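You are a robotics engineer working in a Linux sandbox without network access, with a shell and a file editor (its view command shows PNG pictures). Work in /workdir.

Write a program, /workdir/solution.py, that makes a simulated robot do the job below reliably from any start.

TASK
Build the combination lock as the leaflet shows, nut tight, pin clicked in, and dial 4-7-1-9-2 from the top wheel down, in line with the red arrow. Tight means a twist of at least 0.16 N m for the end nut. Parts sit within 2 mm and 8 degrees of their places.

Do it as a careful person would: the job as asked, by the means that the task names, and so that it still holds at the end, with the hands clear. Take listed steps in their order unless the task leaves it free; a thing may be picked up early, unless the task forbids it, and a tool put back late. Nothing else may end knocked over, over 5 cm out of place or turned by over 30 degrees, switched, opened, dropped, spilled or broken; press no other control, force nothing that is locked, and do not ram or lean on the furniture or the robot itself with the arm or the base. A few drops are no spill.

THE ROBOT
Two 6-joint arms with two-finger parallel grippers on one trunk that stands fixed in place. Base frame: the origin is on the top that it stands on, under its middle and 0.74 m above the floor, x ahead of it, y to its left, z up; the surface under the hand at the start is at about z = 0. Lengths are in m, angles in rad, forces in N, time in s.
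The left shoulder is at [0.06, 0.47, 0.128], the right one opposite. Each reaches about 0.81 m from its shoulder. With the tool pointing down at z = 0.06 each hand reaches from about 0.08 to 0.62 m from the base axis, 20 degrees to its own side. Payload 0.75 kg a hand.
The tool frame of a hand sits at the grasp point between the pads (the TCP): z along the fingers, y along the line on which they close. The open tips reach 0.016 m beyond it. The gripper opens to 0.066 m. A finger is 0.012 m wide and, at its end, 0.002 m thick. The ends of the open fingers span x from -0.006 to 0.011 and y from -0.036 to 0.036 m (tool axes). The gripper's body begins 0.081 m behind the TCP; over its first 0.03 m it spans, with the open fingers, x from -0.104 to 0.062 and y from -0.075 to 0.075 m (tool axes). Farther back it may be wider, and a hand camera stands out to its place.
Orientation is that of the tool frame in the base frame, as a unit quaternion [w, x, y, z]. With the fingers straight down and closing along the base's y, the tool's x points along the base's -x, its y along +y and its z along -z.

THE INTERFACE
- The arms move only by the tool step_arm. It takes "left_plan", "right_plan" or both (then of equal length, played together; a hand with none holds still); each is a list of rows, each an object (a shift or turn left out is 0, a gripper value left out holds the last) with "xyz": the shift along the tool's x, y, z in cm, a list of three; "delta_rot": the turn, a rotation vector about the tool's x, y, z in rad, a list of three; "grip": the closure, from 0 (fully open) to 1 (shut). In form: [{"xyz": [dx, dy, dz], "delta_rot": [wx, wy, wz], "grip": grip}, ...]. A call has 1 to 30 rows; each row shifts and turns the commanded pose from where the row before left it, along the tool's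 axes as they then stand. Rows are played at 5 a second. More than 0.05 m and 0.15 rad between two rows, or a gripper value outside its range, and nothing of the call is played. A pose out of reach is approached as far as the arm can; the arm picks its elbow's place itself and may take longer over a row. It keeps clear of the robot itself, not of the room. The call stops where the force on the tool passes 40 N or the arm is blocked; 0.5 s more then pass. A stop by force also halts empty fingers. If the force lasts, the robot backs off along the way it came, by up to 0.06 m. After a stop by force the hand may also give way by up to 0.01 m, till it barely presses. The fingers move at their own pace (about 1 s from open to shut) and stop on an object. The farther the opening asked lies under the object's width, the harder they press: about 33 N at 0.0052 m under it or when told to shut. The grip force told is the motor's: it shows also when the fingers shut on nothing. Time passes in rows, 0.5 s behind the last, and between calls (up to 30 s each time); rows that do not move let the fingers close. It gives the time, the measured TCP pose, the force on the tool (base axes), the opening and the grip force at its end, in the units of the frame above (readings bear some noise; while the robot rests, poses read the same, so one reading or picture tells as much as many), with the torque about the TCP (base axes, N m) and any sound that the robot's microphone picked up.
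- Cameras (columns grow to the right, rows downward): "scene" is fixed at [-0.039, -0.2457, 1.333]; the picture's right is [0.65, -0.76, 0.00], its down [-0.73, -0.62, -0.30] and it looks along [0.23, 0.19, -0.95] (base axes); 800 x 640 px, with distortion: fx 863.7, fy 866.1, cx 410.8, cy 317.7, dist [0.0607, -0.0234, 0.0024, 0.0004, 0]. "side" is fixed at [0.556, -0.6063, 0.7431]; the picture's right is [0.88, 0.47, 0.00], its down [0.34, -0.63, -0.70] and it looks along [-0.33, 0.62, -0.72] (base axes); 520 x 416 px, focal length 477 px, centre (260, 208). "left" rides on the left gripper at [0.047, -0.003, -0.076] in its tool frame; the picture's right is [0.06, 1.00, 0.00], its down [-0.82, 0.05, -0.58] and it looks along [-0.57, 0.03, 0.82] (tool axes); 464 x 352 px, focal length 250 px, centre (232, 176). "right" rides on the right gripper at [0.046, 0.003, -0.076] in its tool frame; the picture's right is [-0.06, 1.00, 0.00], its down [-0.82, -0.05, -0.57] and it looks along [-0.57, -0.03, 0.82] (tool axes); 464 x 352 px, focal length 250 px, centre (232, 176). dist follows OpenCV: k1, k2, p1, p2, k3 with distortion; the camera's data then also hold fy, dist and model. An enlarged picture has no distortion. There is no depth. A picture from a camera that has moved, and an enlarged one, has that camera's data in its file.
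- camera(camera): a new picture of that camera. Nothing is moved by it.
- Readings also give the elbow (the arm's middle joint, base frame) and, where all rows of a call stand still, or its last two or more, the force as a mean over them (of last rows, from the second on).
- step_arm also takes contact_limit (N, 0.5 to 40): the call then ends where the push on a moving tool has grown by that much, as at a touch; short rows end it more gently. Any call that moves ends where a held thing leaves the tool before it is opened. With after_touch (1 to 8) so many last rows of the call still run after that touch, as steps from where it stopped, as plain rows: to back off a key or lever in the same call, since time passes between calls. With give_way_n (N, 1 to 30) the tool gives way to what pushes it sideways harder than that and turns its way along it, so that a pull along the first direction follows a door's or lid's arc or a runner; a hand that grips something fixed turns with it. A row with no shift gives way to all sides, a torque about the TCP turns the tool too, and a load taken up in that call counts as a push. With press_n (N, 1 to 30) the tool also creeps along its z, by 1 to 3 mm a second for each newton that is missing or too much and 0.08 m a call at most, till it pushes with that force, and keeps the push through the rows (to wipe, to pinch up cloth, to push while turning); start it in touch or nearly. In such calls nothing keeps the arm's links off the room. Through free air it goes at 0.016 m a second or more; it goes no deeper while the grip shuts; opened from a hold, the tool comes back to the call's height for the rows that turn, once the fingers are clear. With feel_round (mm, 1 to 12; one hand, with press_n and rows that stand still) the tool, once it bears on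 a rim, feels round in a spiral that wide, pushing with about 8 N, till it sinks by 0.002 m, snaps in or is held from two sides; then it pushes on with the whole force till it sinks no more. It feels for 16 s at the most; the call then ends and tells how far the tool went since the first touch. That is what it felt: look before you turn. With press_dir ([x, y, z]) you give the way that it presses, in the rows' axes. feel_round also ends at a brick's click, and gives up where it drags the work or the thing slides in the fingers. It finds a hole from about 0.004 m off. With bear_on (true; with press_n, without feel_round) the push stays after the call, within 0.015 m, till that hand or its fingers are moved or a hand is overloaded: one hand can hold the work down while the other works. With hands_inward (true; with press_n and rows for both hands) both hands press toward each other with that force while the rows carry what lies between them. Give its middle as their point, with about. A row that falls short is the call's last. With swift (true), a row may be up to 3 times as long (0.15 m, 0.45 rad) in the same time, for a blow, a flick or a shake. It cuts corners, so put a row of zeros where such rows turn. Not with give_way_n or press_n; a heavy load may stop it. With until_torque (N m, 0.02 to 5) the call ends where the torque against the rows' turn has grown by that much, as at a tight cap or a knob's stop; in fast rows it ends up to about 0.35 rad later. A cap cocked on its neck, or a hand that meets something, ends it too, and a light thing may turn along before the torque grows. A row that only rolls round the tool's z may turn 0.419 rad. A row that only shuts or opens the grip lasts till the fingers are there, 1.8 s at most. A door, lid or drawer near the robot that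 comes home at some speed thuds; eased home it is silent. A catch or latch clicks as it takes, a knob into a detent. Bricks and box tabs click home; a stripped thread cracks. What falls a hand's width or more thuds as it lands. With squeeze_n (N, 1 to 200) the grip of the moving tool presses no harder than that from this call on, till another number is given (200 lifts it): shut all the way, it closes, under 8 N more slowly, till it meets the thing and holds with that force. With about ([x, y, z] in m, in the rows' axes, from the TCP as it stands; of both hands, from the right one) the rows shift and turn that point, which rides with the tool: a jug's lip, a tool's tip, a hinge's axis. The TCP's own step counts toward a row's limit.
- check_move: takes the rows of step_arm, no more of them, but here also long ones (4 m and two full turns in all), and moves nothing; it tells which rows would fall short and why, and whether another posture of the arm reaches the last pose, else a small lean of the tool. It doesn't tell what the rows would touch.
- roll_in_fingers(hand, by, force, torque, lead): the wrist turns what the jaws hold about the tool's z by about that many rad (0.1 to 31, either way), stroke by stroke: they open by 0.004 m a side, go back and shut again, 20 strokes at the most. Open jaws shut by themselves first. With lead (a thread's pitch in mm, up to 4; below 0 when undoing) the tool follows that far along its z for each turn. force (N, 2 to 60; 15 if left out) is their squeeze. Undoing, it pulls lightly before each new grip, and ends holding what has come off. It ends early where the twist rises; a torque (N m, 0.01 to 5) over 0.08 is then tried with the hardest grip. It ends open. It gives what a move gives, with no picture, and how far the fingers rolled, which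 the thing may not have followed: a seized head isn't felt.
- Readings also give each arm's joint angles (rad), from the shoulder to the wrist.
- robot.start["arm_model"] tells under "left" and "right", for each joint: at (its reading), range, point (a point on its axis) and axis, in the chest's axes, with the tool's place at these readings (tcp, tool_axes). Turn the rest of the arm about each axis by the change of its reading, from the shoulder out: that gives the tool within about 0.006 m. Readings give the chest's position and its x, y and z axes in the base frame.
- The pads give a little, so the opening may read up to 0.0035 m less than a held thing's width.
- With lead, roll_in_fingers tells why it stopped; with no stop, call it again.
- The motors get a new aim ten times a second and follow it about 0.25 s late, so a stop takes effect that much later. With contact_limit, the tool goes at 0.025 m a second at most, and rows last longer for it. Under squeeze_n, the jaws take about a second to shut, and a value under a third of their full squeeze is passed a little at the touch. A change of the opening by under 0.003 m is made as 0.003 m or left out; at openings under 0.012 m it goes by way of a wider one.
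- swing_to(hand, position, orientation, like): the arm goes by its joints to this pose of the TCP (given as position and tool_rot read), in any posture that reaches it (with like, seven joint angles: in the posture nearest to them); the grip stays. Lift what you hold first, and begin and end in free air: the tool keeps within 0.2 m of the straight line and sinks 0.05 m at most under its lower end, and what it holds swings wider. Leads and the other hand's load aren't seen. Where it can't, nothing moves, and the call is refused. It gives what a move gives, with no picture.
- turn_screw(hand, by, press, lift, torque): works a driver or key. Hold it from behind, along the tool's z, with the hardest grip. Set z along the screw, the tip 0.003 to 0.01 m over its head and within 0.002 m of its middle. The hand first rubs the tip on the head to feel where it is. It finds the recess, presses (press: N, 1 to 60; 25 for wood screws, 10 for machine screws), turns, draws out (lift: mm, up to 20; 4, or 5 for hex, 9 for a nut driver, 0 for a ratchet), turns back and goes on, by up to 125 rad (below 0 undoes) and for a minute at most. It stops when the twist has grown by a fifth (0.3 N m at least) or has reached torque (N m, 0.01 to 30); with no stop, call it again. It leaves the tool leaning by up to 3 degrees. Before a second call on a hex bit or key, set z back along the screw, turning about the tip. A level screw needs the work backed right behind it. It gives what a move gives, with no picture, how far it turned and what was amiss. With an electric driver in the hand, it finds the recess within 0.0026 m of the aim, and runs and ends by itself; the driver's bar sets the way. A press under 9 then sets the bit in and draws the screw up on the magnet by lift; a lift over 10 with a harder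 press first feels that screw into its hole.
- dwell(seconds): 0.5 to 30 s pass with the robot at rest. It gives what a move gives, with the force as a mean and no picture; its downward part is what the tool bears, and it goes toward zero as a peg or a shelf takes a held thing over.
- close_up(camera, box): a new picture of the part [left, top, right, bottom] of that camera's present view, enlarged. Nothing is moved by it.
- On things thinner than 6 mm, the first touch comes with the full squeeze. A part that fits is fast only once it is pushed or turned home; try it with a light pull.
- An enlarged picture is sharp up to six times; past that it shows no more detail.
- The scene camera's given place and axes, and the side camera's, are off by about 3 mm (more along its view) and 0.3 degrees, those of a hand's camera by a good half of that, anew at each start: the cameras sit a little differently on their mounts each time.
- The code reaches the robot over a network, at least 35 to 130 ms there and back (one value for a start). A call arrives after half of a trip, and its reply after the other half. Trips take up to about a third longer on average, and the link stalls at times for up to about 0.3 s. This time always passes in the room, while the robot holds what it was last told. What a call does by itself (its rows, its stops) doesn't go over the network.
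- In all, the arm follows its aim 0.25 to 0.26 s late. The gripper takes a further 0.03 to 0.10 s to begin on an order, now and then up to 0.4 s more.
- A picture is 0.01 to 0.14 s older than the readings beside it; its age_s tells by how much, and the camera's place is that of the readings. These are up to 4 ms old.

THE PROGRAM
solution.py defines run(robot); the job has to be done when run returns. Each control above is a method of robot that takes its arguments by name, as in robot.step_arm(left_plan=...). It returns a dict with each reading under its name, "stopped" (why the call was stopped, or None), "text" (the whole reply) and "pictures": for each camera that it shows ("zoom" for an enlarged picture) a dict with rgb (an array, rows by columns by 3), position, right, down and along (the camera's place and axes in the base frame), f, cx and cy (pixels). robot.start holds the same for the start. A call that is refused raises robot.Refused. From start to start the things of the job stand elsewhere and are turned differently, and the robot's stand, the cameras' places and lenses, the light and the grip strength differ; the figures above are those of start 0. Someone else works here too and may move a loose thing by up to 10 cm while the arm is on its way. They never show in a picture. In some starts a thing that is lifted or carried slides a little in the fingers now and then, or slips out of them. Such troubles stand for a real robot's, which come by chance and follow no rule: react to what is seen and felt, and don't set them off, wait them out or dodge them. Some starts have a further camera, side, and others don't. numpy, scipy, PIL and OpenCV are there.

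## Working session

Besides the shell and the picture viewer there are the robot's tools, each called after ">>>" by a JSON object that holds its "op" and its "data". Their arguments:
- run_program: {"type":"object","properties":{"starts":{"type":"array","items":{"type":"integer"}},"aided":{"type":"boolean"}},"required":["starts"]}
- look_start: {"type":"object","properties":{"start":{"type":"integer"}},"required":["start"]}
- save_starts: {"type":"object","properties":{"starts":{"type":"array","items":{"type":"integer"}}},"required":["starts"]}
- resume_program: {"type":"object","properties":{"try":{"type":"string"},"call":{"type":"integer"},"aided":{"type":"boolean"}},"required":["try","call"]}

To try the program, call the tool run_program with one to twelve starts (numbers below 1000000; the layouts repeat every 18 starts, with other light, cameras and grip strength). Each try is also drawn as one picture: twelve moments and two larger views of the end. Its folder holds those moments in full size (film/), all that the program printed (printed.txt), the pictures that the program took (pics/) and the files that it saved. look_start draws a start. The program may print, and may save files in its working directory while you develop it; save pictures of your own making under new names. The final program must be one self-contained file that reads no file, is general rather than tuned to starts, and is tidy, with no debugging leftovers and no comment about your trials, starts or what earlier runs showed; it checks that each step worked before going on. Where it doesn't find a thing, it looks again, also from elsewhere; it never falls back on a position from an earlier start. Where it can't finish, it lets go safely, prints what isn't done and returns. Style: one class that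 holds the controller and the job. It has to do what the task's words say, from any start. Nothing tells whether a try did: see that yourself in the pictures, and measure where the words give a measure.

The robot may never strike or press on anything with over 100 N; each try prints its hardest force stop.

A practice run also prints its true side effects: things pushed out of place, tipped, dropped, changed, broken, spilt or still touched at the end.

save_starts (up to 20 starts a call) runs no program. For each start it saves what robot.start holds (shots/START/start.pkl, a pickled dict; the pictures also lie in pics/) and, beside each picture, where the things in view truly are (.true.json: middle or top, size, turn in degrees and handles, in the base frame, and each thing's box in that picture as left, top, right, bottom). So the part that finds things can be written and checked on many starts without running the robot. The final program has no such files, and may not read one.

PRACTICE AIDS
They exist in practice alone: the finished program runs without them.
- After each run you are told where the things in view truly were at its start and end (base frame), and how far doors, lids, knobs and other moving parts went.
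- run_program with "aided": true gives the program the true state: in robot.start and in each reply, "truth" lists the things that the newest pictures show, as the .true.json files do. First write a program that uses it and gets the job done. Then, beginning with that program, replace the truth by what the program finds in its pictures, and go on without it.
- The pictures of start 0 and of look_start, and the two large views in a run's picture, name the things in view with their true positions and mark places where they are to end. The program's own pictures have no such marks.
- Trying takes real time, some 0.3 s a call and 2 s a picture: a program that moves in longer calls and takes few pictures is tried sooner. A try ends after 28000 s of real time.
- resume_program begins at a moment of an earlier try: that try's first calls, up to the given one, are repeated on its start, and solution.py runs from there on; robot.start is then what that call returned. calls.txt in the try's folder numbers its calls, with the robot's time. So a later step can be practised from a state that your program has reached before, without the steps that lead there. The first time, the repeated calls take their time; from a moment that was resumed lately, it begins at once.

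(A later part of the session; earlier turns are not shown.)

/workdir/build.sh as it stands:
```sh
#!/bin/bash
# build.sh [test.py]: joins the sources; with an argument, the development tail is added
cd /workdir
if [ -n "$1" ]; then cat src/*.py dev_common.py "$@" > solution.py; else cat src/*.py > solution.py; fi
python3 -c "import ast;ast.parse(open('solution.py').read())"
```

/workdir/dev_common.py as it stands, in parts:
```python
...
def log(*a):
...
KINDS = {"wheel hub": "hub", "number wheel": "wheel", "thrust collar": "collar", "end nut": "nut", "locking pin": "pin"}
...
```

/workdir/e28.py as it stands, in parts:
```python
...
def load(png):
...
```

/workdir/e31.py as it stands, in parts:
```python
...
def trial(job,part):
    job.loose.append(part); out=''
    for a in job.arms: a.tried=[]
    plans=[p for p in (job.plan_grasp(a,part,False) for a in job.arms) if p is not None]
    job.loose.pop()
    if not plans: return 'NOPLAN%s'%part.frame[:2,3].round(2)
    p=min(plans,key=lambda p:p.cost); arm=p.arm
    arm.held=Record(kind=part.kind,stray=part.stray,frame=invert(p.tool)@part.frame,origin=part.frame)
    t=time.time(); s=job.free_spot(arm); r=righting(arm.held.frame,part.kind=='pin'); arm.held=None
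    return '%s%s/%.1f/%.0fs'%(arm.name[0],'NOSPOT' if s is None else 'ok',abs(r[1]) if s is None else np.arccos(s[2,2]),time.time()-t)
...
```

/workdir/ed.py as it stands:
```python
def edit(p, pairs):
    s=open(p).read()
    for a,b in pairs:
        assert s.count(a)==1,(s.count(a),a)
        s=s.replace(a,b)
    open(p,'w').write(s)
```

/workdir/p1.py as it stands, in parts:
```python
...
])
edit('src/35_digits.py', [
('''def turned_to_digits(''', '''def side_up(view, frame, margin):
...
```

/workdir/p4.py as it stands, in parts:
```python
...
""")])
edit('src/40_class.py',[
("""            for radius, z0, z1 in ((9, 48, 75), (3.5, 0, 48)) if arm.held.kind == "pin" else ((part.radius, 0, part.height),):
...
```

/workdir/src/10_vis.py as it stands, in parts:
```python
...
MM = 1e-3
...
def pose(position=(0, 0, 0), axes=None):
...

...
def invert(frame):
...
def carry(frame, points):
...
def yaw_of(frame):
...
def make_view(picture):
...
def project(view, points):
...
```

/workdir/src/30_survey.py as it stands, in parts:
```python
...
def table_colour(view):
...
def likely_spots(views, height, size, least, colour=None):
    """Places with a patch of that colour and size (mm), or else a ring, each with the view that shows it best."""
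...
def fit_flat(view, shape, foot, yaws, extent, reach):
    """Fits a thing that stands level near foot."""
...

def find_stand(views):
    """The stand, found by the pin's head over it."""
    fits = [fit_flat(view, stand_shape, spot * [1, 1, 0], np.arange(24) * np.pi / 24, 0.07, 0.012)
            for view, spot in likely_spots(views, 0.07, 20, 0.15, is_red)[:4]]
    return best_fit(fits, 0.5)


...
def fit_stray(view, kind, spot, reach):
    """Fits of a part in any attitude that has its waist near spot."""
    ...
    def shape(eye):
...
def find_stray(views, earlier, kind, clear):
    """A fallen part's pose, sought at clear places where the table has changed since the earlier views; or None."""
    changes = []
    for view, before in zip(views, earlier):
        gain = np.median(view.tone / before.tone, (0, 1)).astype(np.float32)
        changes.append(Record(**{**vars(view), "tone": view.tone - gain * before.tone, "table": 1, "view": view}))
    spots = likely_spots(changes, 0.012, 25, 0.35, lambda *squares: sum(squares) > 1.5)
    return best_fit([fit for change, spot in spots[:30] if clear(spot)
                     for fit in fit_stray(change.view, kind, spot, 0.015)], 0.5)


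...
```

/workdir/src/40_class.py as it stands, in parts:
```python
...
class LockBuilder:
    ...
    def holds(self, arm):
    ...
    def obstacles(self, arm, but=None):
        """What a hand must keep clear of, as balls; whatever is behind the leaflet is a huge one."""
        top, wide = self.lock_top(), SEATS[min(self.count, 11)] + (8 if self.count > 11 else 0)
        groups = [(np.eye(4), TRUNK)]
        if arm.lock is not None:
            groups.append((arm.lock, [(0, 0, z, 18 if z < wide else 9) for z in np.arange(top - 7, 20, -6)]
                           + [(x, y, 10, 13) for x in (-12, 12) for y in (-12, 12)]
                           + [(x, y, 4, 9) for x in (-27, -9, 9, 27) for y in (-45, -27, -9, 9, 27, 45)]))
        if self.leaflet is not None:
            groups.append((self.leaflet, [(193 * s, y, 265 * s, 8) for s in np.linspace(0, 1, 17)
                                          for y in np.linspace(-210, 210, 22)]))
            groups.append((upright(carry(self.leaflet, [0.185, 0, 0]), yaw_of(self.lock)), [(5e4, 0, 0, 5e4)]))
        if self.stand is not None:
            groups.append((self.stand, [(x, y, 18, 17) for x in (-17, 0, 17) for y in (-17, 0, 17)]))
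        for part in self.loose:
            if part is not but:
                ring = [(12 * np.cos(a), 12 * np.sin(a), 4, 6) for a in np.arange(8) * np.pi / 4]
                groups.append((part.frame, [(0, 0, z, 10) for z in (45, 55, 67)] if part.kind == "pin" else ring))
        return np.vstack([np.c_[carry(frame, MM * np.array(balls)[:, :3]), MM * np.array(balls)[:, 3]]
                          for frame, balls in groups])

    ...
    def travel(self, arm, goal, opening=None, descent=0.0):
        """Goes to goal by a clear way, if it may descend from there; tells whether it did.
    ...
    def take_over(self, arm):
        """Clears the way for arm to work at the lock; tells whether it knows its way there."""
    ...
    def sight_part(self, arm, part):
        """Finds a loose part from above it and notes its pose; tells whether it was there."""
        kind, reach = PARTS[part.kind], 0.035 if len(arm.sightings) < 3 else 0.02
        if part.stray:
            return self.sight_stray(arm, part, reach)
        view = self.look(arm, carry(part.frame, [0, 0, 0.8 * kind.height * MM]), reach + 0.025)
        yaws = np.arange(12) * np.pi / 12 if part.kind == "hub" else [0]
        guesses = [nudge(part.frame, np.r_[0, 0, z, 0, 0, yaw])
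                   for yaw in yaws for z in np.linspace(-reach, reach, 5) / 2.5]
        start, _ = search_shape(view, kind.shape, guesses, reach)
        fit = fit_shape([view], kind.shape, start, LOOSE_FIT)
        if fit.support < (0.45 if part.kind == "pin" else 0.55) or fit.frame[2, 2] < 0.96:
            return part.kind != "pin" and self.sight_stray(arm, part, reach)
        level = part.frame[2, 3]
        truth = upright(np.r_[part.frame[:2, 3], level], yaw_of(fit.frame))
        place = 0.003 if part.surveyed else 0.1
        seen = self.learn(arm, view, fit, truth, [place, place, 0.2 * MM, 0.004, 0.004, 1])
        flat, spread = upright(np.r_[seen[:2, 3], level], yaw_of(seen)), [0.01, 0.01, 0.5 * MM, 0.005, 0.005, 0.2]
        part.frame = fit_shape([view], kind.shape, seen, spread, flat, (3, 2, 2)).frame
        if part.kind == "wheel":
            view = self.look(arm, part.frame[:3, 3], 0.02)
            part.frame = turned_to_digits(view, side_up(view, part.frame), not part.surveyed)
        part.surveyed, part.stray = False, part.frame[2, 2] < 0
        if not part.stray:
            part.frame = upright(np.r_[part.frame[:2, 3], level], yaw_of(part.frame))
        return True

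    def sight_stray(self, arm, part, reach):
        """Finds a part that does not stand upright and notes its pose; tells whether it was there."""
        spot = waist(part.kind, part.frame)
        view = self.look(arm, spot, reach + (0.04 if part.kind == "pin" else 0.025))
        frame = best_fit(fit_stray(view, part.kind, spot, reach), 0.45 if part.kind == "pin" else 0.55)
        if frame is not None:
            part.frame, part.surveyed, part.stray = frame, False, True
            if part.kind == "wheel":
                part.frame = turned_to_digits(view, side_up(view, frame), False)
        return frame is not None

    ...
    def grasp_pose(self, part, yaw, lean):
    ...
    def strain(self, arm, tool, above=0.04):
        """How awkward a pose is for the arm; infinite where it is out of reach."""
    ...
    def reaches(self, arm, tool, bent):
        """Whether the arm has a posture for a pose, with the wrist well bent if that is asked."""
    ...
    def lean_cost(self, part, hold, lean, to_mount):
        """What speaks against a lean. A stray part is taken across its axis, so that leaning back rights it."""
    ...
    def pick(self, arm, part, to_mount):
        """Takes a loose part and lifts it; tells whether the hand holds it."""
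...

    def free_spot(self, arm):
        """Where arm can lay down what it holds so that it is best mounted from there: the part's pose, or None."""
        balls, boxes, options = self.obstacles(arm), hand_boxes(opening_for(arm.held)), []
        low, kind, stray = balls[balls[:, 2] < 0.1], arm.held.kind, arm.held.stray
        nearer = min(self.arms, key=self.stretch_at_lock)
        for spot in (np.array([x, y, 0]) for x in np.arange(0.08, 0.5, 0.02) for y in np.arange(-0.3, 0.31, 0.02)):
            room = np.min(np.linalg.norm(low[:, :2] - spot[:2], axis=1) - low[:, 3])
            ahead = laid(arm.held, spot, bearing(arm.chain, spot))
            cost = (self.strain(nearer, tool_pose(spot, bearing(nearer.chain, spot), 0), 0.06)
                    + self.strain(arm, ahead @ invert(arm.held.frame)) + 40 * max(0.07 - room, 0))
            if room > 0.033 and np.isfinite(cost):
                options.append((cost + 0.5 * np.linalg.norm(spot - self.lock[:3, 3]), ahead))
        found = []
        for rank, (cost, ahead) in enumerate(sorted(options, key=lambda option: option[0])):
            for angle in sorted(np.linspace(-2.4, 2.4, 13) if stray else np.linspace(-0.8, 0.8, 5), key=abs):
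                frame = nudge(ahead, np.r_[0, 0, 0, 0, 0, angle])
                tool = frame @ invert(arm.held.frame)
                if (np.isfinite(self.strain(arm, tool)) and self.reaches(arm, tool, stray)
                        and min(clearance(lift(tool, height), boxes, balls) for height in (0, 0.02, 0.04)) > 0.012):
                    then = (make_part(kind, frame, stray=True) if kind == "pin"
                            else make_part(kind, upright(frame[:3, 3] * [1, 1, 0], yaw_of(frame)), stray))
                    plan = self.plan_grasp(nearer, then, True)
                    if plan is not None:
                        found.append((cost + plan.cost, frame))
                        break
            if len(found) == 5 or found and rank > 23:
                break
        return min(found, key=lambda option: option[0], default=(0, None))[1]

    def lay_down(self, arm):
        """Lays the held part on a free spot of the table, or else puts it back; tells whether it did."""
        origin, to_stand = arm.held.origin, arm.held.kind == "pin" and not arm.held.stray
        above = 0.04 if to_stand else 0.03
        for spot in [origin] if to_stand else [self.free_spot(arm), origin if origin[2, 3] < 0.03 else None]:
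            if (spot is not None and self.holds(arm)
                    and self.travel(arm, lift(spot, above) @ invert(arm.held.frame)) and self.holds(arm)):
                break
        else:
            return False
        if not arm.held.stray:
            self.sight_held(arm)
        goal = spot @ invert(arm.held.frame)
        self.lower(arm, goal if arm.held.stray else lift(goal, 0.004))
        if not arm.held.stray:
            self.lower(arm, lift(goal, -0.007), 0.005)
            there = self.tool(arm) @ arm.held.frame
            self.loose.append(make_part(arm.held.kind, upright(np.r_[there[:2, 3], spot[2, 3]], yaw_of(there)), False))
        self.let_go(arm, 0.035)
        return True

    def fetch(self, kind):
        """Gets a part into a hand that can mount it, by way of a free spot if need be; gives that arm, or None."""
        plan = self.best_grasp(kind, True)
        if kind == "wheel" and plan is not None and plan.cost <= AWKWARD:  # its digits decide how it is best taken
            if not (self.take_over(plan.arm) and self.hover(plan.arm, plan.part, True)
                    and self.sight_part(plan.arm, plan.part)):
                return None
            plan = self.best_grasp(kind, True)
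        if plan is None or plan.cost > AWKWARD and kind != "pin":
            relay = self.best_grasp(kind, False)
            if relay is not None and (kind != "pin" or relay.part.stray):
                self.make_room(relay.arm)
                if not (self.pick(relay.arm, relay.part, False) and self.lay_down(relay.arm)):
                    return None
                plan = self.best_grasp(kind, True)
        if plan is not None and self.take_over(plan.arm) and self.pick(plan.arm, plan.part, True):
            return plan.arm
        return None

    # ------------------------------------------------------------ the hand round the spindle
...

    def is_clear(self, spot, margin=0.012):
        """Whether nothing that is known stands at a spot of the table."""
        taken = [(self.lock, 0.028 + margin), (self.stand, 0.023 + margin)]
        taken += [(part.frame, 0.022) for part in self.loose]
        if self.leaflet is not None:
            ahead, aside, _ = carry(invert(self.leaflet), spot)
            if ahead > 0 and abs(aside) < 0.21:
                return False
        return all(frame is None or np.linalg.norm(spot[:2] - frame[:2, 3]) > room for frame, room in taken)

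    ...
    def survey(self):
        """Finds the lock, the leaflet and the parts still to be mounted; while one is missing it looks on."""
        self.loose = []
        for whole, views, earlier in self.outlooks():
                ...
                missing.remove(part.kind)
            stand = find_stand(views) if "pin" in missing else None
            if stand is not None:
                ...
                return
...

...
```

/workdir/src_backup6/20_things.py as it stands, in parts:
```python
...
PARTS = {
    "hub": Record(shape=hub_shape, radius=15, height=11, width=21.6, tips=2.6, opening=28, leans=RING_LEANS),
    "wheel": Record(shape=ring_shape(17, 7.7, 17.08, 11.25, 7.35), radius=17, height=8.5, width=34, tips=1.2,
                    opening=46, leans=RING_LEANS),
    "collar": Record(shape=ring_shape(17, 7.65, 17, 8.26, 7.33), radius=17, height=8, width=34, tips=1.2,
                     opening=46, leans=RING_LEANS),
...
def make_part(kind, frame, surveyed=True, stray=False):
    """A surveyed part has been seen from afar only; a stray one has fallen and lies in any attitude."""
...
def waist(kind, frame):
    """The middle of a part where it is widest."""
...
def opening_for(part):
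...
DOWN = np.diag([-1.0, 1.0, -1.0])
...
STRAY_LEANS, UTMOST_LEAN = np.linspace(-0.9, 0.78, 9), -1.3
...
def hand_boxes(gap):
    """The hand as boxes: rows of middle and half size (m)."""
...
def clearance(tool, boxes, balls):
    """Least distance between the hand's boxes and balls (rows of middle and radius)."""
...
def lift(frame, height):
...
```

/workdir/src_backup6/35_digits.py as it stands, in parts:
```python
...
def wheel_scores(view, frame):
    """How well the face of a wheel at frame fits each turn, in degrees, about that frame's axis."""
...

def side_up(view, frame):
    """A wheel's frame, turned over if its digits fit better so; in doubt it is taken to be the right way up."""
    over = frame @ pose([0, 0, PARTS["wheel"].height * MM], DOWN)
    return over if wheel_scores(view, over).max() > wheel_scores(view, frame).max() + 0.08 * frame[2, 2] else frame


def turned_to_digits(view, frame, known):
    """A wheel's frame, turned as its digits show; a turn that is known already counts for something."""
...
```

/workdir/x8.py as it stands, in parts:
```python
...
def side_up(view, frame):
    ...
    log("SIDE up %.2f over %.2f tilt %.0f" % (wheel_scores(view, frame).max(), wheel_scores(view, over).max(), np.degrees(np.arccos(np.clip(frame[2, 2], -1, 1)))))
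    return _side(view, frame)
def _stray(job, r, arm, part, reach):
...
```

```bash
cd /workdir && ls runs/053_start232/*.pkl | tail -42 | head -14 | xargs -n1 basename | tr '\n' ' '; ls runs/053_start231/state_11* runs/053_start226/state_08* runs/053_start227/state_07*; sed -n 1,30p e15.py; sed -n 60,118p src/30_survey.py; grep -n "STRAY_LEANS\|UTMOST_LEAN" src/20_things.py; grep -n "def stand_shape" -A8 src/20_things.py; grep -n "def opening_for" -A5 src/*.py; grep -n "def waist" -A5 src/*.py; grep -n "def hand_boxes" -A14 src/*.py | cut -d- -f3-
```

```text
state_00_c80.pkl state_01_c174.pkl state_02_c209.pkl state_03_c375.pkl state_04_c430.pkl state_05_c473.pkl state_06_c538.pkl state_07_c586.pkl state_08_c643.pkl state_09_c684.pkl state_10_c747.pkl state_11_c912.pkl tiles_c1019_scene.pkl tiles_c1029_side.pkl runs/053_start226/state_08_c606.pkl
runs/053_start227/state_07_c484.pkl
runs/053_start231/state_11_c1015.pkl
import glob,pickle,json,multiprocessing as mp
exec(''.join(open(f).read() for f in sorted(glob.glob('/workdir/src/*.py'))))
KINDS = {"wheel hub": "hub", "number wheel": "wheel", "thrust collar": "collar", "end nut": "nut", "locking pin": "pin"}
def things(n):
    T={}
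    for f in glob.glob(f'shots/{n}/pics/*.true.json'):
        d=json.load(open(f))
        for t in (d if isinstance(d,list) else d.get('things',d)): T[t['name'],tuple(t['centre'])]=t
    return list(T.values())
def make(n):
    job=LockBuilder(Record(start=pickle.load(open(f'shots/{n}/start.pkl','rb'))))
    job.allowed=lambda *a:True
    for t in things(n):
        c,yaw=np.array(t['centre']),np.radians(t['yaw']+90)
        if t['name']=='combination lock body': job.lock=upright([c[0]+.0017,c[1],0],yaw)
        elif t['name']=='pin stand': job.stand=upright([c[0],c[1],0],yaw)
        elif 'leaflet' in t['name']: job.leaflet=upright([c[0],c[1],0],yaw)@pose([-.0965,0,0])
        elif t['name'] in KINDS: job.loose.append(make_part(KINDS[t['name']],upright([c[0],c[1],t['foot_top_z'][0]],yaw)))
    for a in job.arms: a.lock=job.lock
    return job
def one(n):
    job=make(n)
    if job.lock is None: return f'{n} no lock'
    s=f'{n:2d} lock {job.lock[:2,3].round(2)} '
    job.loose=[p for p in job.loose if p.kind in('nut','pin')];job.count=11
    f=lambda p:'None' if p is None else '%s %.2f lean %.2f'%(p.arm.name[0],p.cost,np.arccos(-p.tool[2,2]))
    s+='nut '+f(job.best_grasp('nut',True))+' / '+f(job.best_grasp('nut',False));job.count=12
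    s+=' pin '+f(job.best_grasp('pin',True))+str([p.frame[:2,3].round(2) for p in job.loose if p.kind=='pin']);job.count=13
    arm=min(job.arms,key=lambda a:stretch(a.chain,job.straddle_pose(a,128)))
    s+=' %s stretch %.3f room %s'%(arm.name[0],stretch(arm.chain,job.straddle_pose(arm,128)),np.round(job.roll_room(arm,46),1))


def is_red(red, green, blue):
    return (red > 1.8 * green) & (red > 0.25)


def is_green(red, green, blue):
    return (green > 1.18 * red) & (blue < 1.35 * green) & (green > 0.3)


def has_colour(kind, red, green, blue):
    grey = (blue > 0.85 * red) & (blue < 2 * red)
    return {"hub": grey & (green > 0.58), "wheel": grey & (green < 0.7), "nut": grey & (green > 0.3),
            "collar": blue > 2.1 * red, "pin": red > 1.4 * green}[kind]


def roundness(plan):
    """How much each cell, of one millimetre, looks like the middle of a ring."""
    field, angles = edge_field(plan, 1), np.arange(24) * np.pi / 12
    return np.max([np.mean([np.roll(field[k % 12], (-round(radius * np.sin(a)), -round(radius * np.cos(a))), (0, 1))
                            for k, a in enumerate(angles)], 0) for radius in (17, 15, 11)], 0)


def likely_spots(views, height, size, least, colour=None):
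    """Places with a patch of that colour and size (mm), or else a ring, each with the view that shows it best."""
    found, spots = [], []
    for view in views:
        plan = from_above(view, height, MM)
        if colour is None:
            score = roundness(plan)
        else:
            score = cv2.GaussianBlur((colour(*tint(view, plan.tone)) * plan.free).astype(np.float32), (0, 0), size / 3)
        peaks = (score > least) & (score == cv2.dilate(score, np.ones((size, size))))
        found += list(zip(score[peaks], plan.grid[peaks]))
    for _, spot in sorted(found, key=lambda item: -item[0]):
        if all(np.linalg.norm(spot - other) > size / 2 * MM for other in spots):
            spots.append(spot)
    return [(min(views, key=lambda view: abs(project(view, spot) / view.size - 0.5).max()), spot) for spot in spots]


def fit_flat(view, shape, foot, yaws, extent, reach):
    """Fits a thing that stands level near foot."""
    near = crop(view, foot + [0, 0, extent / 4], extent)
    start, _ = search_shape(near, shape, [upright(foot, yaw) for yaw in yaws], reach, 1)
    ray = start[:3, 3] - view.frame[:3, 3]
    start = upright(view.frame[:3, 3] + ray * (foot[2] - view.frame[2, 3]) / ray[2], yaw_of(start))
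    fit = fit_shape([near], shape, start, FLAT_FIT, widths=(4, 3, 2, 2))
    fit.frame = upright(np.r_[fit.frame[:2, 3], foot[2]], yaw_of(fit.frame))
    return fit


def best_fit(fits, least):
    good = [fit for fit in fits if fit.support > least]
    return max(good, key=lambda fit: fit.support).frame if good else None


def find_lock(views):
    fits = [fit_flat(view, lock_shape(0), spot * [1, 1, 0], np.linspace(-1.5, 1.5, 31), 0.14, 0.055)
            for view, spot in likely_spots(views, 0.01, 80, 0.08, is_green)[:3]]
116:STRAY_LEANS, UTMOST_LEAN = np.linspace(-0.9, 0.78, 9), -1.3
170:    lean = np.clip(needed, np.clip(needed + 0.8, UTMOST_LEAN, STRAY_LEANS[0]), STRAY_LEANS[-1])
src/20_things.py:103:def opening_for(part):
src/20_things.py-104-    return 2 * PARTS[part.kind].radius + 12 if part.stray else PARTS[part.kind].opening
src/20_things.py-105-
src/20_things.py-106-
src/20_things.py-107-# ---------------------------------------------------------------- the hand (tool axes, mm)
src/20_things.py-108-
src/20_things.py:94:def waist(kind, frame):
src/20_things.py-95-    """The middle of a part where it is widest."""
src/20_things.py-96-    return carry(frame, [0, 0, {"hub": 1, "pin": 60}.get(kind, PARTS[kind].height / 2) * MM])
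src/20_things.py-97-
src/20_things.py-98-
src/20_things.py-99-def underside(kind, frame):
src/20_things.py:134:def hand_boxes(gap):
    """The hand as boxes: rows of middle and half size (m)."""
    boxes, ends = list(HAND_BOXES), [section[3] for section in FINGER_SECTIONS[:-1]] + [-78]
    for (x0, x1, thickness, _), near, far in zip(FINGER_SECTIONS[1:], ends, ends[1:]):
        boxes += [(x0, x1, gap / 2, gap / 2 + thickness, far, near),
                  (x0, x1, -gap / 2 - thickness, -gap / 2, far, near)]
    bounds = MM * np.array(boxes, float).reshape(-1, 3, 2)
    return bounds.mean(2), (bounds[..., 1] - bounds[..., 0]) / 2


def clearance(tool, boxes, balls):
    """Least distance between the hand's boxes and balls (rows of middle and radius)."""
    local = carry(invert(tool), balls[:, :3])
    beyond = np.maximum(abs(local[:, None] - boxes[0]) - boxes[1], 0)
    return np.min(np.linalg.norm(beyond, axis=2) - balls[:, 3:])
```

```bash
cd /workdir && cat > e32.py <<'E'
from e15 import *
import time
np.set_printoptions(precision=3,suppress=True)
def state(path):
    job=LockBuilder.__new__(LockBuilder); job.__dict__.update(pickle.load(open(glob.glob(path)[0],'rb'))); return job
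def tiles(path,job):
    out=[]
    for rgb,frame,focal,centre,dist in pickle.load(open(path,'rb')):
        d=dict(rgb=rgb,position=frame[:3,3],right=frame[:3,0],down=frame[:3,1],along=frame[:3,2],f=focal[0],fy=focal[1],cx=centre[0],cy=centre[1])
        if np.any(dist): d['dist']=dist
        out.append(make_view(d))
    t=table_colour(out[0])
    for v in out: v.table=t
    return out[0],out[1:]
if __name__=='__main__':
    job=state('runs/053_start232/state_11_*'); job.count=12
    whole,views=tiles('runs/053_start232/tiles_c1019_scene.pkl',job)
    earlier=job.first_views[0.45,'scene']; job.loose=[]
    head=np.array([.182,-.124,.009])
    changes=[]
    for view, before in zip(views, earlier):
        gain = np.median(view.tone / before.tone, (0, 1)).astype(np.float32)
        changes.append(Record(**{**vars(view), "tone": view.tone - gain * before.tone, "table": 1, "view": view}))
    spots = likely_spots(changes, 0.012, 25, 0.35, lambda *squares: sum(squares) > 1.5)
    for k,(c,s) in enumerate(spots):
        if np.linalg.norm(s-head)<.06: print(k,s,job.is_clear(s,0),[round(f.support,2) for f in fit_stray(c.view,'pin',s,.015)])
    print(len(spots))
    i=min(range(16),key=lambda i:abs(project(views[i],head)/views[i].size-.5).max())
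    im=np.hstack([cv2.resize(x.rgb,(500,400)) for x in (whole,views[i],earlier[i])]); cv2.imwrite('v/e32.png',im[...,::-1])
    job=state('runs/053_start231/state_11_*'); job.count=12
    whole,views=tiles(sorted(glob.glob('runs/053_start231/tiles_c105*_scene.pkl'))[0],job)
    job.loose=[]
    f=find_stray(views,job.first_views[0.45,'scene'],'pin',lambda s:job.is_clear(s,0)); print(f[:3,3],f[:3,2],waist('pin',f),job.stand[:3,3],yaw_of(job.stand))
    part=make_part('pin',f,stray=True); job.loose=[part]
    for arm in job.arms:
        boxes,balls=hand_boxes(opening_for(part)),job.obstacles(arm,but=part)
        for lean in STRAY_LEANS:
            for yaw in np.arange(36)*np.pi/18:
                tool=job.grasp_pose(part,yaw,lean); c=job.strain(arm,tool,.06)+job.lean_cost(part,invert(tool)@f,lean,False)
                if np.isfinite(c): print(arm.name,'%.2f %.2f cost %.2f'%(lean,yaw,c),[round(1e3*clearance(lift(tool,h),boxes,balls)) for h in (.008,.02,.04)],job.reaches(arm,tool,True))
E
python3 e32.py; grep -n "def stand_shape" -A8 src/*.py | cut -d- -f3-
```

```text
5 [ 0.176 -0.105  0.012] True [np.float64(0.35), np.float64(0.36)]
10 [ 0.2   -0.127  0.012] True []
32
[0.298 0.001 0.014] [-0.067 -0.992 -0.108] [ 0.294 -0.058  0.008] [ 0.333 -0.097  0.   ] -0.05174772298007603
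left -0.90 4.71 cost 1.73 [-18, -18, -18] False
left -0.69 4.71 cost 1.13 [-18, -18, -18] False
left -0.48 4.71 cost 0.59 [-18, -16, -7] True
left -0.27 4.71 cost 0.23 [-8, -5, 12] True
left -0.06 4.71 cost 1.25 [-11, -5, 10] True
left 0.15 1.57 cost 0.85 [-7, -5, 11] True
left 0.36 1.57 cost 0.94 [-14, -10, -2] True
left 0.57 1.57 cost 1.38 [-18, -18, -18] True
left 0.78 1.57 cost 1.90 [-18, -18, -18] False
right -0.90 1.57 cost 1.46 [-17, -9, 8] False
right -0.69 1.57 cost 0.84 [-15, -7, 9] True
right -0.48 1.57 cost 0.39 [-12, -6, 8] True
right -0.48 4.71 cost 1.57 [-18, -16, -7] True
right -0.27 1.57 cost 0.12 [-10, -4, 9] True
right -0.27 4.71 cost 0.77 [-8, -5, 12] True
right -0.06 1.57 cost 0.03 [-9, -5, 10] True
right -0.06 4.71 cost 0.58 [-11, -5, 10] True
right 0.15 1.57 cost 0.11 [-7, -5, 11] True
right 0.15 4.71 cost 0.57 [-13, -5, 9] True
right 0.36 1.57 cost 0.37 [-14, -10, -2] True
right 0.36 4.71 cost 0.74 [-14, -7, 8] True
right 0.57 1.57 cost 2.01 [-18, -18, -18] True
right 0.57 4.71 cost 1.09 [-16, -10, 8] True
right 0.78 4.71 cost 1.61 [-17, -11, 6] False
src/30_survey.py:18:def stand_shape(eye):
    """The pin's stand; of its sides, the edges that face away are hidden."""
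    posts = [line((x, y, 2), (x, y, 32), 4) for x in (-28, 28) for y in (-30, 30)]
    return np.vstack([rectangle(28, 30, 33.5), rectangle(28, 30, 0.5)] + posts), [block(27.7, 29.7, 0, 33.2)]


def crop(view, point, extent):
    """The part of a view within extent of a point."""
    half = extent / np.linalg.norm(point - view.frame[:3, 3]) * view.focal[0]
```

View /workdir/v/e32.png

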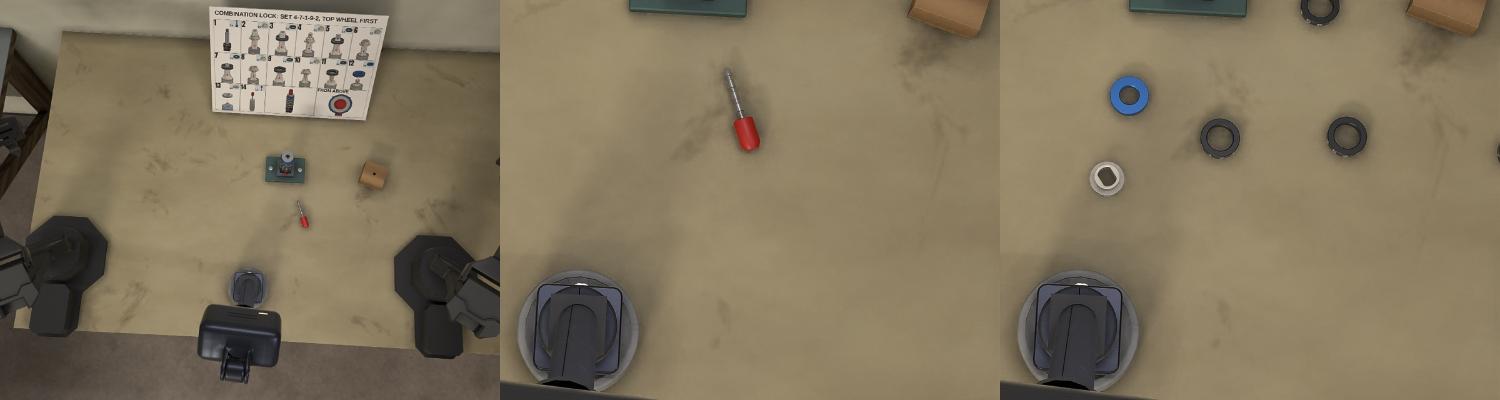

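```bash
cd /workdir && cp -r src src_backup7 && cat > p5.py <<'E'
from ed import edit
edit('src/35_digits.py', [
('''def side_up(view, frame):
    """A wheel's frame, turned over if its digits fit better so; in doubt it is taken to be the right way up."""
    over = frame @ pose([0, 0, PARTS["wheel"].height * MM], DOWN)
    return over if wheel_scores(view, over).max() > wheel_scores(view, frame).max() + 0.08 * frame[2, 2] else frame
''', '''def side_up(view, frame, before):
    """A wheel's frame, turned over if its digits fit better so; in doubt it is the same way up as before."""
    over = frame @ pose([0, 0, PARTS["wheel"].height * MM], DOWN)
    margin = frame[2, 2] * (0.08 if before[2, 2] > -0.5 else -0.01)
    return over if wheel_scores(view, over).max() > wheel_scores(view, frame).max() + margin else frame
''')])
edit('src/30_survey.py', [
('''def find_stand(views):
    """The stand, found by the pin's head over it."""
    fits = [fit_flat(view, stand_shape, spot * [1, 1, 0], np.arange(24) * np.pi / 24, 0.07, 0.012)
            for view, spot in likely_spots(views, 0.07, 20, 0.15, is_red)[:4]]
''', '''def find_stand(views, barred):
    """The stand, found by the pin's head over it at a place that is not barred."""
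    heads = [(view, spot) for view, spot in likely_spots(views, 0.07, 20, 0.15, is_red) if not barred(spot)]
    fits = [fit_flat(view, stand_shape, spot * [1, 1, 0], np.arange(24) * np.pi / 24, 0.07, 0.012)
            for view, spot in heads[:4]]
'''),
('''        changes.append(Record(**{**vars(view), "tone": view.tone - gain * before.tone, "table": 1, "view": view}))
''', '''        change = np.minimum(abs(view.tone - gain * before.tone), 1.5 * abs(view.tone - np.float32(view.table)))
        changes.append(Record(**{**vars(view), "tone": change, "table": 1, "view": view}))
''')])
edit('src/40_class.py', [
('side_up(view, part.frame), not', 'side_up(view, part.frame, part.frame), not'),
('side_up(view, frame), False', 'side_up(view, frame, part.frame), False'),
('''        if frame is not None:
            part.frame, part.surveyed, part.stray = frame, False, True
            if part.kind == "wheel":
                part.frame = turned_to_digits(view, side_up(view, frame, part.frame), False)
''', '''        if frame is not None:
            if part.kind == "wheel":
                frame = turned_to_digits(view, side_up(view, frame, part.frame), False)
            part.frame, part.surveyed, part.stray = frame, False, True
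'''),
('''    def free_spot(self, arm):
        """Where arm can lay down what it holds so that it is best mounted from there: the part's pose, or None."""
''', '''    def free_spots(self, arm):
        """Poses in which arm can lay down what it holds, first those that it is best mounted from."""
'''),
('''            if len(found) == 5 or found and rank > 23:
                break
        return min(found, key=lambda option: option[0], default=(0, None))[1]
''', '''            if len(found) == 5 or found and rank >= min(24, len(options) - 1):
                yield min(found, key=lambda option: option[0])[1]
                found = []
'''),
('''        above = 0.04 if to_stand else 0.03
        for spot in [origin] if to_stand else [self.free_spot(arm), origin if origin[2, 3] < 0.03 else None]:
            if (spot is not None and self.holds(arm)
                    and self.travel(arm, lift(spot, above) @ invert(arm.held.frame)) and self.holds(arm)):
                break
        else:
            return False
''', '''        spots = [] if to_stand else itertools.islice(self.free_spots(arm), 20)
        for spot in itertools.chain(spots, [origin] * int(origin[2, 3] < 0.03), [None]):
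            if spot is None or not self.holds(arm):
                return False
            if self.travel(arm, lift(spot, 0.04 if to_stand else 0.03) @ invert(arm.held.frame)) and self.holds(arm):
                break
'''),
('''yaw_of(there)), False))
        self.let_go''', '''yaw_of(there)), False))
        elif arm.held.kind == "pin":
            self.loose.append(make_part("pin", spot, False, True))
        self.let_go'''),
('''        if plan is not None and self.take_over(plan.arm) and self.pick(plan.arm, plan.part, True):
            return plan.arm
        return None
''', '''        if plan is None or not self.take_over(plan.arm):
            return None
        if self.pick(plan.arm, plan.part, True):
            return plan.arm
        upset = kind != "pin" and plan.part.stray and plan.arm.held is None
        return self.fetch(kind) if upset else None
'''),
('''    def is_clear(self, spot, margin=0.012):
''', '''    def behind_leaflet(self, spot):
        if self.leaflet is None:
            return False
        ahead, aside, _ = carry(invert(self.leaflet), spot)
        return ahead > 0 and abs(aside) < 0.21

    def is_clear(self, spot, margin=0.012):
'''),
('''        if self.leaflet is not None:
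            ahead, aside, _ = carry(invert(self.leaflet), spot)
            if ahead > 0 and abs(aside) < 0.21:
                return False
        return all(frame is None or np.linalg.norm(spot[:2] - frame[:2, 3]) > room for frame, room in taken)
''', '''        return not self.behind_leaflet(spot) and all(np.linalg.norm(spot[:2] - frame[:2, 3]) > room
                                                     for frame, room in taken if frame is not None)
'''),
('find_stand(views) if', 'find_stand(views, self.behind_leaflet) if'),
])
E
python3 p5.py && awk 'length>120' src/*.py; grep -n "def tint\b" -A6 src/*.py | cut -d- -f3-; grep -n "def table_colour" -A8 src/*.py | cut -d- -f3-; grep -n "tone" src/10_vis.py | head -5; grep -l find_stray e*.py; grep -n "def make_part" -A4 src/*.py | cut -d- -f3-; ls runs/*/tiles_c*_scene.pkl | wc -l
```

```text
src/30_survey.py:53:def tint(view, tone):
    """Red, green and blue as shares of the table's."""
    return np.moveaxis((tone / view.table) ** 2, -1, 0)


def tint_at(view, frame, curves):
    return tint(view, np.median(sample(view.tone, project(view, carry(frame, curves[:, :3]))[None]), (0, 1)))
src/30_survey.py:47:def table_colour(view):
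    plan = from_above(view, 0.0, 0.01)
    middle = (plan.free > 0) & (abs(plan.grid[..., 0] - 0.22) < 0.2) & (abs(plan.grid[..., 1]) < 0.38)
    return np.median(plan.tone[middle] if middle.sum() > 50 else view.tone.reshape(-1, 3), 0)


def tint(view, tone):
    """Red, green and blue as shares of the table's."""
    return np.moveaxis((tone / view.table) ** 2, -1, 0)
78:                  tone=cv2.GaussianBlur(np.sqrt(rgb.astype(np.float32) + 4), (0, 0), 0.8),
184:    profile = sample(view.tone, grid).mean(2)
236:    small = cv2.resize(view.tone, None, fx=1 / shrink, fy=1 / shrink, interpolation=cv2.INTER_AREA)
e24.py
e30.py
e32.py
src/20_things.py:89:def make_part(kind, frame, surveyed=True, stray=False):
    """A surveyed part has been seen from afar only; a stray one has fallen and lies in any attitude."""
    return Record(kind=kind, frame=frame, surveyed=surveyed, stray=stray)


353
```

```bash
cd /workdir && cat > p6.py <<'E'
from ed import edit
edit('src/40_class.py', [('[origin] * int(origin[2, 3] < 0.03)', '[origin] * int(to_stand or origin[2, 3] < 0.03)')])
edit('src/30_survey.py', [('''        change = np.minimum(abs(view.tone - gain * before.tone), 1.5 * abs(view.tone - np.float32(view.table)))
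''', '''        bare = cv2.resize(cv2.medianBlur(view.tone[14::28, 14::28].copy(), 5), view.tone.shape[1::-1])
        change = np.minimum(abs(view.tone - gain * before.tone), abs(view.tone - bare))
'''), ("sought at clear places where the table has changed since the earlier views; or None", "sought at clear places where something has turned up since earlier views; or None")])
E
python3 p6.py; awk 'length>120' src/*.py; cat > e33.py <<'E'
from e32 import *
import re,os
old={}
exec(''.join(open(f).read() for f in sorted(glob.glob('/workdir/src_backup7/*.py'))),old)
cases=[]
for run in sorted(glob.glob('runs/04[5-8]_start*')+glob.glob('runs/053_start*')):
    if not os.path.exists(run+'/log.txt') or not glob.glob(run+'/state_*'): continue
    seen=[]; files=sorted((int(f.split('_c')[-1].split('_')[0]),f) for f in glob.glob(run+'/tiles_c*_scene.pkl'))
    begin=0
    for l in open(run+'/log.txt'):
        m=re.match(r'\s*[\d.]+ c(\d+)\s+survey$',l.rstrip())
        if m: begin=int(m[1])
        if ' ODD ' not in l: continue
        for name,c,tilt in re.findall(r'(wheel hub|number wheel|thrust collar|end nut|locking pin) \[(.*?)\] tilt (\d+)',l):
            c=np.array(eval(c)); f=[x for n,x in files if begin<n<begin+40]
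            if f and all(np.linalg.norm(c-s)>.01 for s in seen) and (int(tilt)<175 or 'hub' in name): seen.append(c); cases.append((run,f[0],KINDS[name],c,int(tilt)))
def one(case):
    run,f,kind,c,tilt=case
    job=state(sorted(glob.glob(run+'/state_*'))[0]); job.loose=[]
    if not hasattr(job,'first_views'): return 'skip'
    whole,views=tiles(f,job); earlier=job.first_views[0.45,'scene']; s='%s %s %s tilt %d:'%(run[5:],kind,c[:2],tilt)
    for fn in (old['find_stray'],find_stray):
        r=fn(views,earlier,kind,lambda p:np.linalg.norm(p[:2]-c[:2])<.06)
        s+=' None' if r is None else ' d%.0f/t%.0f'%(1e3*np.linalg.norm(carry(r,[0,0,PARTS[kind].height/2*MM])[:2]-c[:2]),np.degrees(np.arccos(np.clip(r[2,2],-1,1))))
    return s
if __name__=='__main__':
    with mp.Pool(2) as p: print('\n'.join(x for x in p.map(one,cases,1) if x!='skip'))
E
time python3 e33.py
```

```text
048_start208 hub [0.32 0.02] tilt 0: d16/t0 d16/t0
048_start208 wheel [0.32 0.02] tilt 0: d19/t0 d19/t0
048_start208 hub [0.32 0.02] tilt 0: d16/t0 d16/t0
048_start208 hub [0.32 0.02] tilt 0: d21/t161 d22/t0
048_start208 wheel [0.32 0.02] tilt 0: None d22/t38
048_start210 hub [ 0.173 -0.041] tilt 180: d6/t180 d6/t180
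048_start210 wheel [ 0.22 -0.13] tilt 0: d13/t16 d13/t16
048_start210 wheel [ 0.22 -0.13] tilt 0: d13/t16 d13/t16
048_start210 hub [ 0.22 -0.13] tilt 0: d17/t162 d17/t162
048_start211 nut [-0.072 -0.391] tilt 90: d11/t90 d11/t90
048_start212 pin [ 0.396 -0.179] tilt 90: d3/t90 d2/t91
048_start213 pin [ 0.267 -0.057] tilt 90: d3/t86 d4/t86
048_start213 pin [0.085 0.076] tilt 90: d6/t91 d6/t91
048_start214 hub [ 0.145 -0.034] tilt 180: d6/t180 d6/t180
048_start214 pin [ 0.141 -0.08 ] tilt 90: None d4/t90
048_start214 pin [ 0.173 -0.085] tilt 90: d3/t89 d3/t89
048_start215 pin [0.262 0.042] tilt 90: d10/t90 d10/t90
048_start215 pin [0.23  0.017] tilt 90: d8/t88 d8/t88
048_start215 pin [ 0.206 -0.012] tilt 90: d11/t84 d11/t84
053_start226 wheel [0.324 0.088] tilt 162: d5/t17 d5/t17
053_start227 hub [0.254 0.035] tilt 180: d3/t180 d3/t180
053_start228 pin [ 0.301 -0.293] tilt 90: d4/t91 d4/t91
053_start230 pin [ 0.415 -0.177] tilt 90: d7/t90 d7/t90
053_start230 pin [ 0.179 -0.082] tilt 90: d8/t90 d7/t90
053_start230 pin [ 0.216 -0.116] tilt 90: d7/t90 d7/t90
053_start231 hub [0.141 0.187] tilt 180: d7/t180 d7/t180
053_start231 hub [0.127 0.119] tilt 180: d7/t180 d7/t180
053_start231 pin [ 0.29  -0.036] tilt 90: d5/t96 d4/t97
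053_start232 pin [ 0.457 -0.086] tilt 90: d11/t92 d10/t95
053_start232 pin [ 0.201 -0.128] tilt 90: None d11/t90
053_start233 wheel [0.272 0.131] tilt 20: d10/t21 d10/t21
real	0m49.305s
user	1m29.963s
sys	0m6.151s
```

```bash
cd /workdir && sed -i 's/def side_up(view, frame):/def side_up(view, frame, before):/; s/return _side(view, frame)/return _side(view, frame, before)/' x8.py && ./build.sh t9.py x8.py && python3 -m pyflakes src/40_class.py 2>/dev/null | grep -v "undefined name" | head; cat src/*.py > /tmp/all.py; python3 -m pyflakes /tmp/all.py 2>&1 | head; sed -i 's/s=job.free_spot(arm)/s=next(job.free_spots(arm),None)/' e31.py; timeout 500 python3 e31.py | cut -c1-170
```

```text
python3.13: No module named pyflakes
0 lok/1.1/1s lok/1.1/1s lok/0.1/0s rok/1.6/1s rok/1.1/1s lok/1.1/1s lok/0.1/0s rok/1.6/1s
1 lok/1.1/1s lok/1.1/1s lok/0.3/1s lok/1.6/0s lok/1.1/1s lok/1.1/1s lok/0.1/1s lok/1.6/0s
2 rok/1.1/2s lok/1.1/1s rok/0.8/1s rok/1.6/3s lok/1.1/1s rok/1.1/1s rok/0.5/1s lok/1.6/1s
3 rok/1.1/1s rok/1.1/1s lok/0.1/1s rok/1.6/0s rok/1.1/1s lok/1.1/1s rok/0.3/1s rok/1.6/0s
4 rok/1.1/1s rok/1.1/1s lok/0.1/0s rok/1.6/0s rok/1.1/1s rok/1.1/1s rok/0.1/1s lok/1.6/1s
5 rok/1.1/1s rok/1.1/1s lok/0.1/1s lok/1.6/1s lNOSPOT/1.3/1s rok/1.1/1s lok/0.9/1s rok/1.6/1s
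6 rok/1.1/1s rok/1.1/1s lok/0.1/0s rok/1.6/1s rok/1.1/1s rok/1.1/1s rok/0.3/0s lok/1.6/1s
7 rok/1.1/1s lok/1.1/1s lok/0.1/0s rok/1.6/0s rok/1.1/2s lok/1.1/1s rok/0.3/0s lok/1.6/1s
8 rok/1.1/1s rok/1.1/1s rok/0.5/0s rok/1.6/0s rok/1.1/1s rok/1.1/1s rok/1.2/0s rok/1.6/1s
9 rNOSPOT/1.1/2s lok/1.1/1s rok/0.1/0s lok/1.6/1s rNOSPOT/1.1/2s lok/1.1/1s lok/0.1/0s lok/1.6/1s
10 rok/1.1/1s lok/1.1/1s lok/0.1/0s rok/1.6/0s rok/1.1/1s rok/1.1/2s lok/0.5/1s lok/1.6/1s
11 lok/1.1/1s rok/1.1/1s rok/0.1/0s lok/1.6/1s lok/1.1/1s rok/1.1/1s rok/0.5/0s rok/1.6/0s
12 rok/1.1/1s rok/1.1/1s rok/0.1/1s lok/1.6/1s lok/1.1/1s rok/1.1/1s rok/0.5/1s rok/1.6/0s
13 lok/1.1/1s rok/1.1/1s rok/0.1/0s lok/1.6/2s rok/1.1/1s lok/1.1/1s lok/0.1/0s rok/1.6/0s
14 rok/1.1/1s lok/1.1/1s rok/0.3/1s rok/1.6/1s rok/1.1/1s rok/1.1/1s lok/0.1/0s lok/1.6/0s
15 rok/1.1/2s lok/1.1/1s lok/0.1/1s lok/1.6/1s rok/1.1/2s lok/1.1/1s rok/0.1/1s NOPLAN[0.09 0.07]
16 lok/1.1/1s rok/1.1/1s lok/0.1/0s rok/1.6/1s lok/1.1/1s rok/1.1/1s rok/0.1/1s lok/1.6/0s
17 rok/1.1/1s lok/1.1/1s rok/0.3/0s lok/1.6/0s lok/1.1/1s lok/1.1/1s rok/0.1/0s rok/1.6/1s
```

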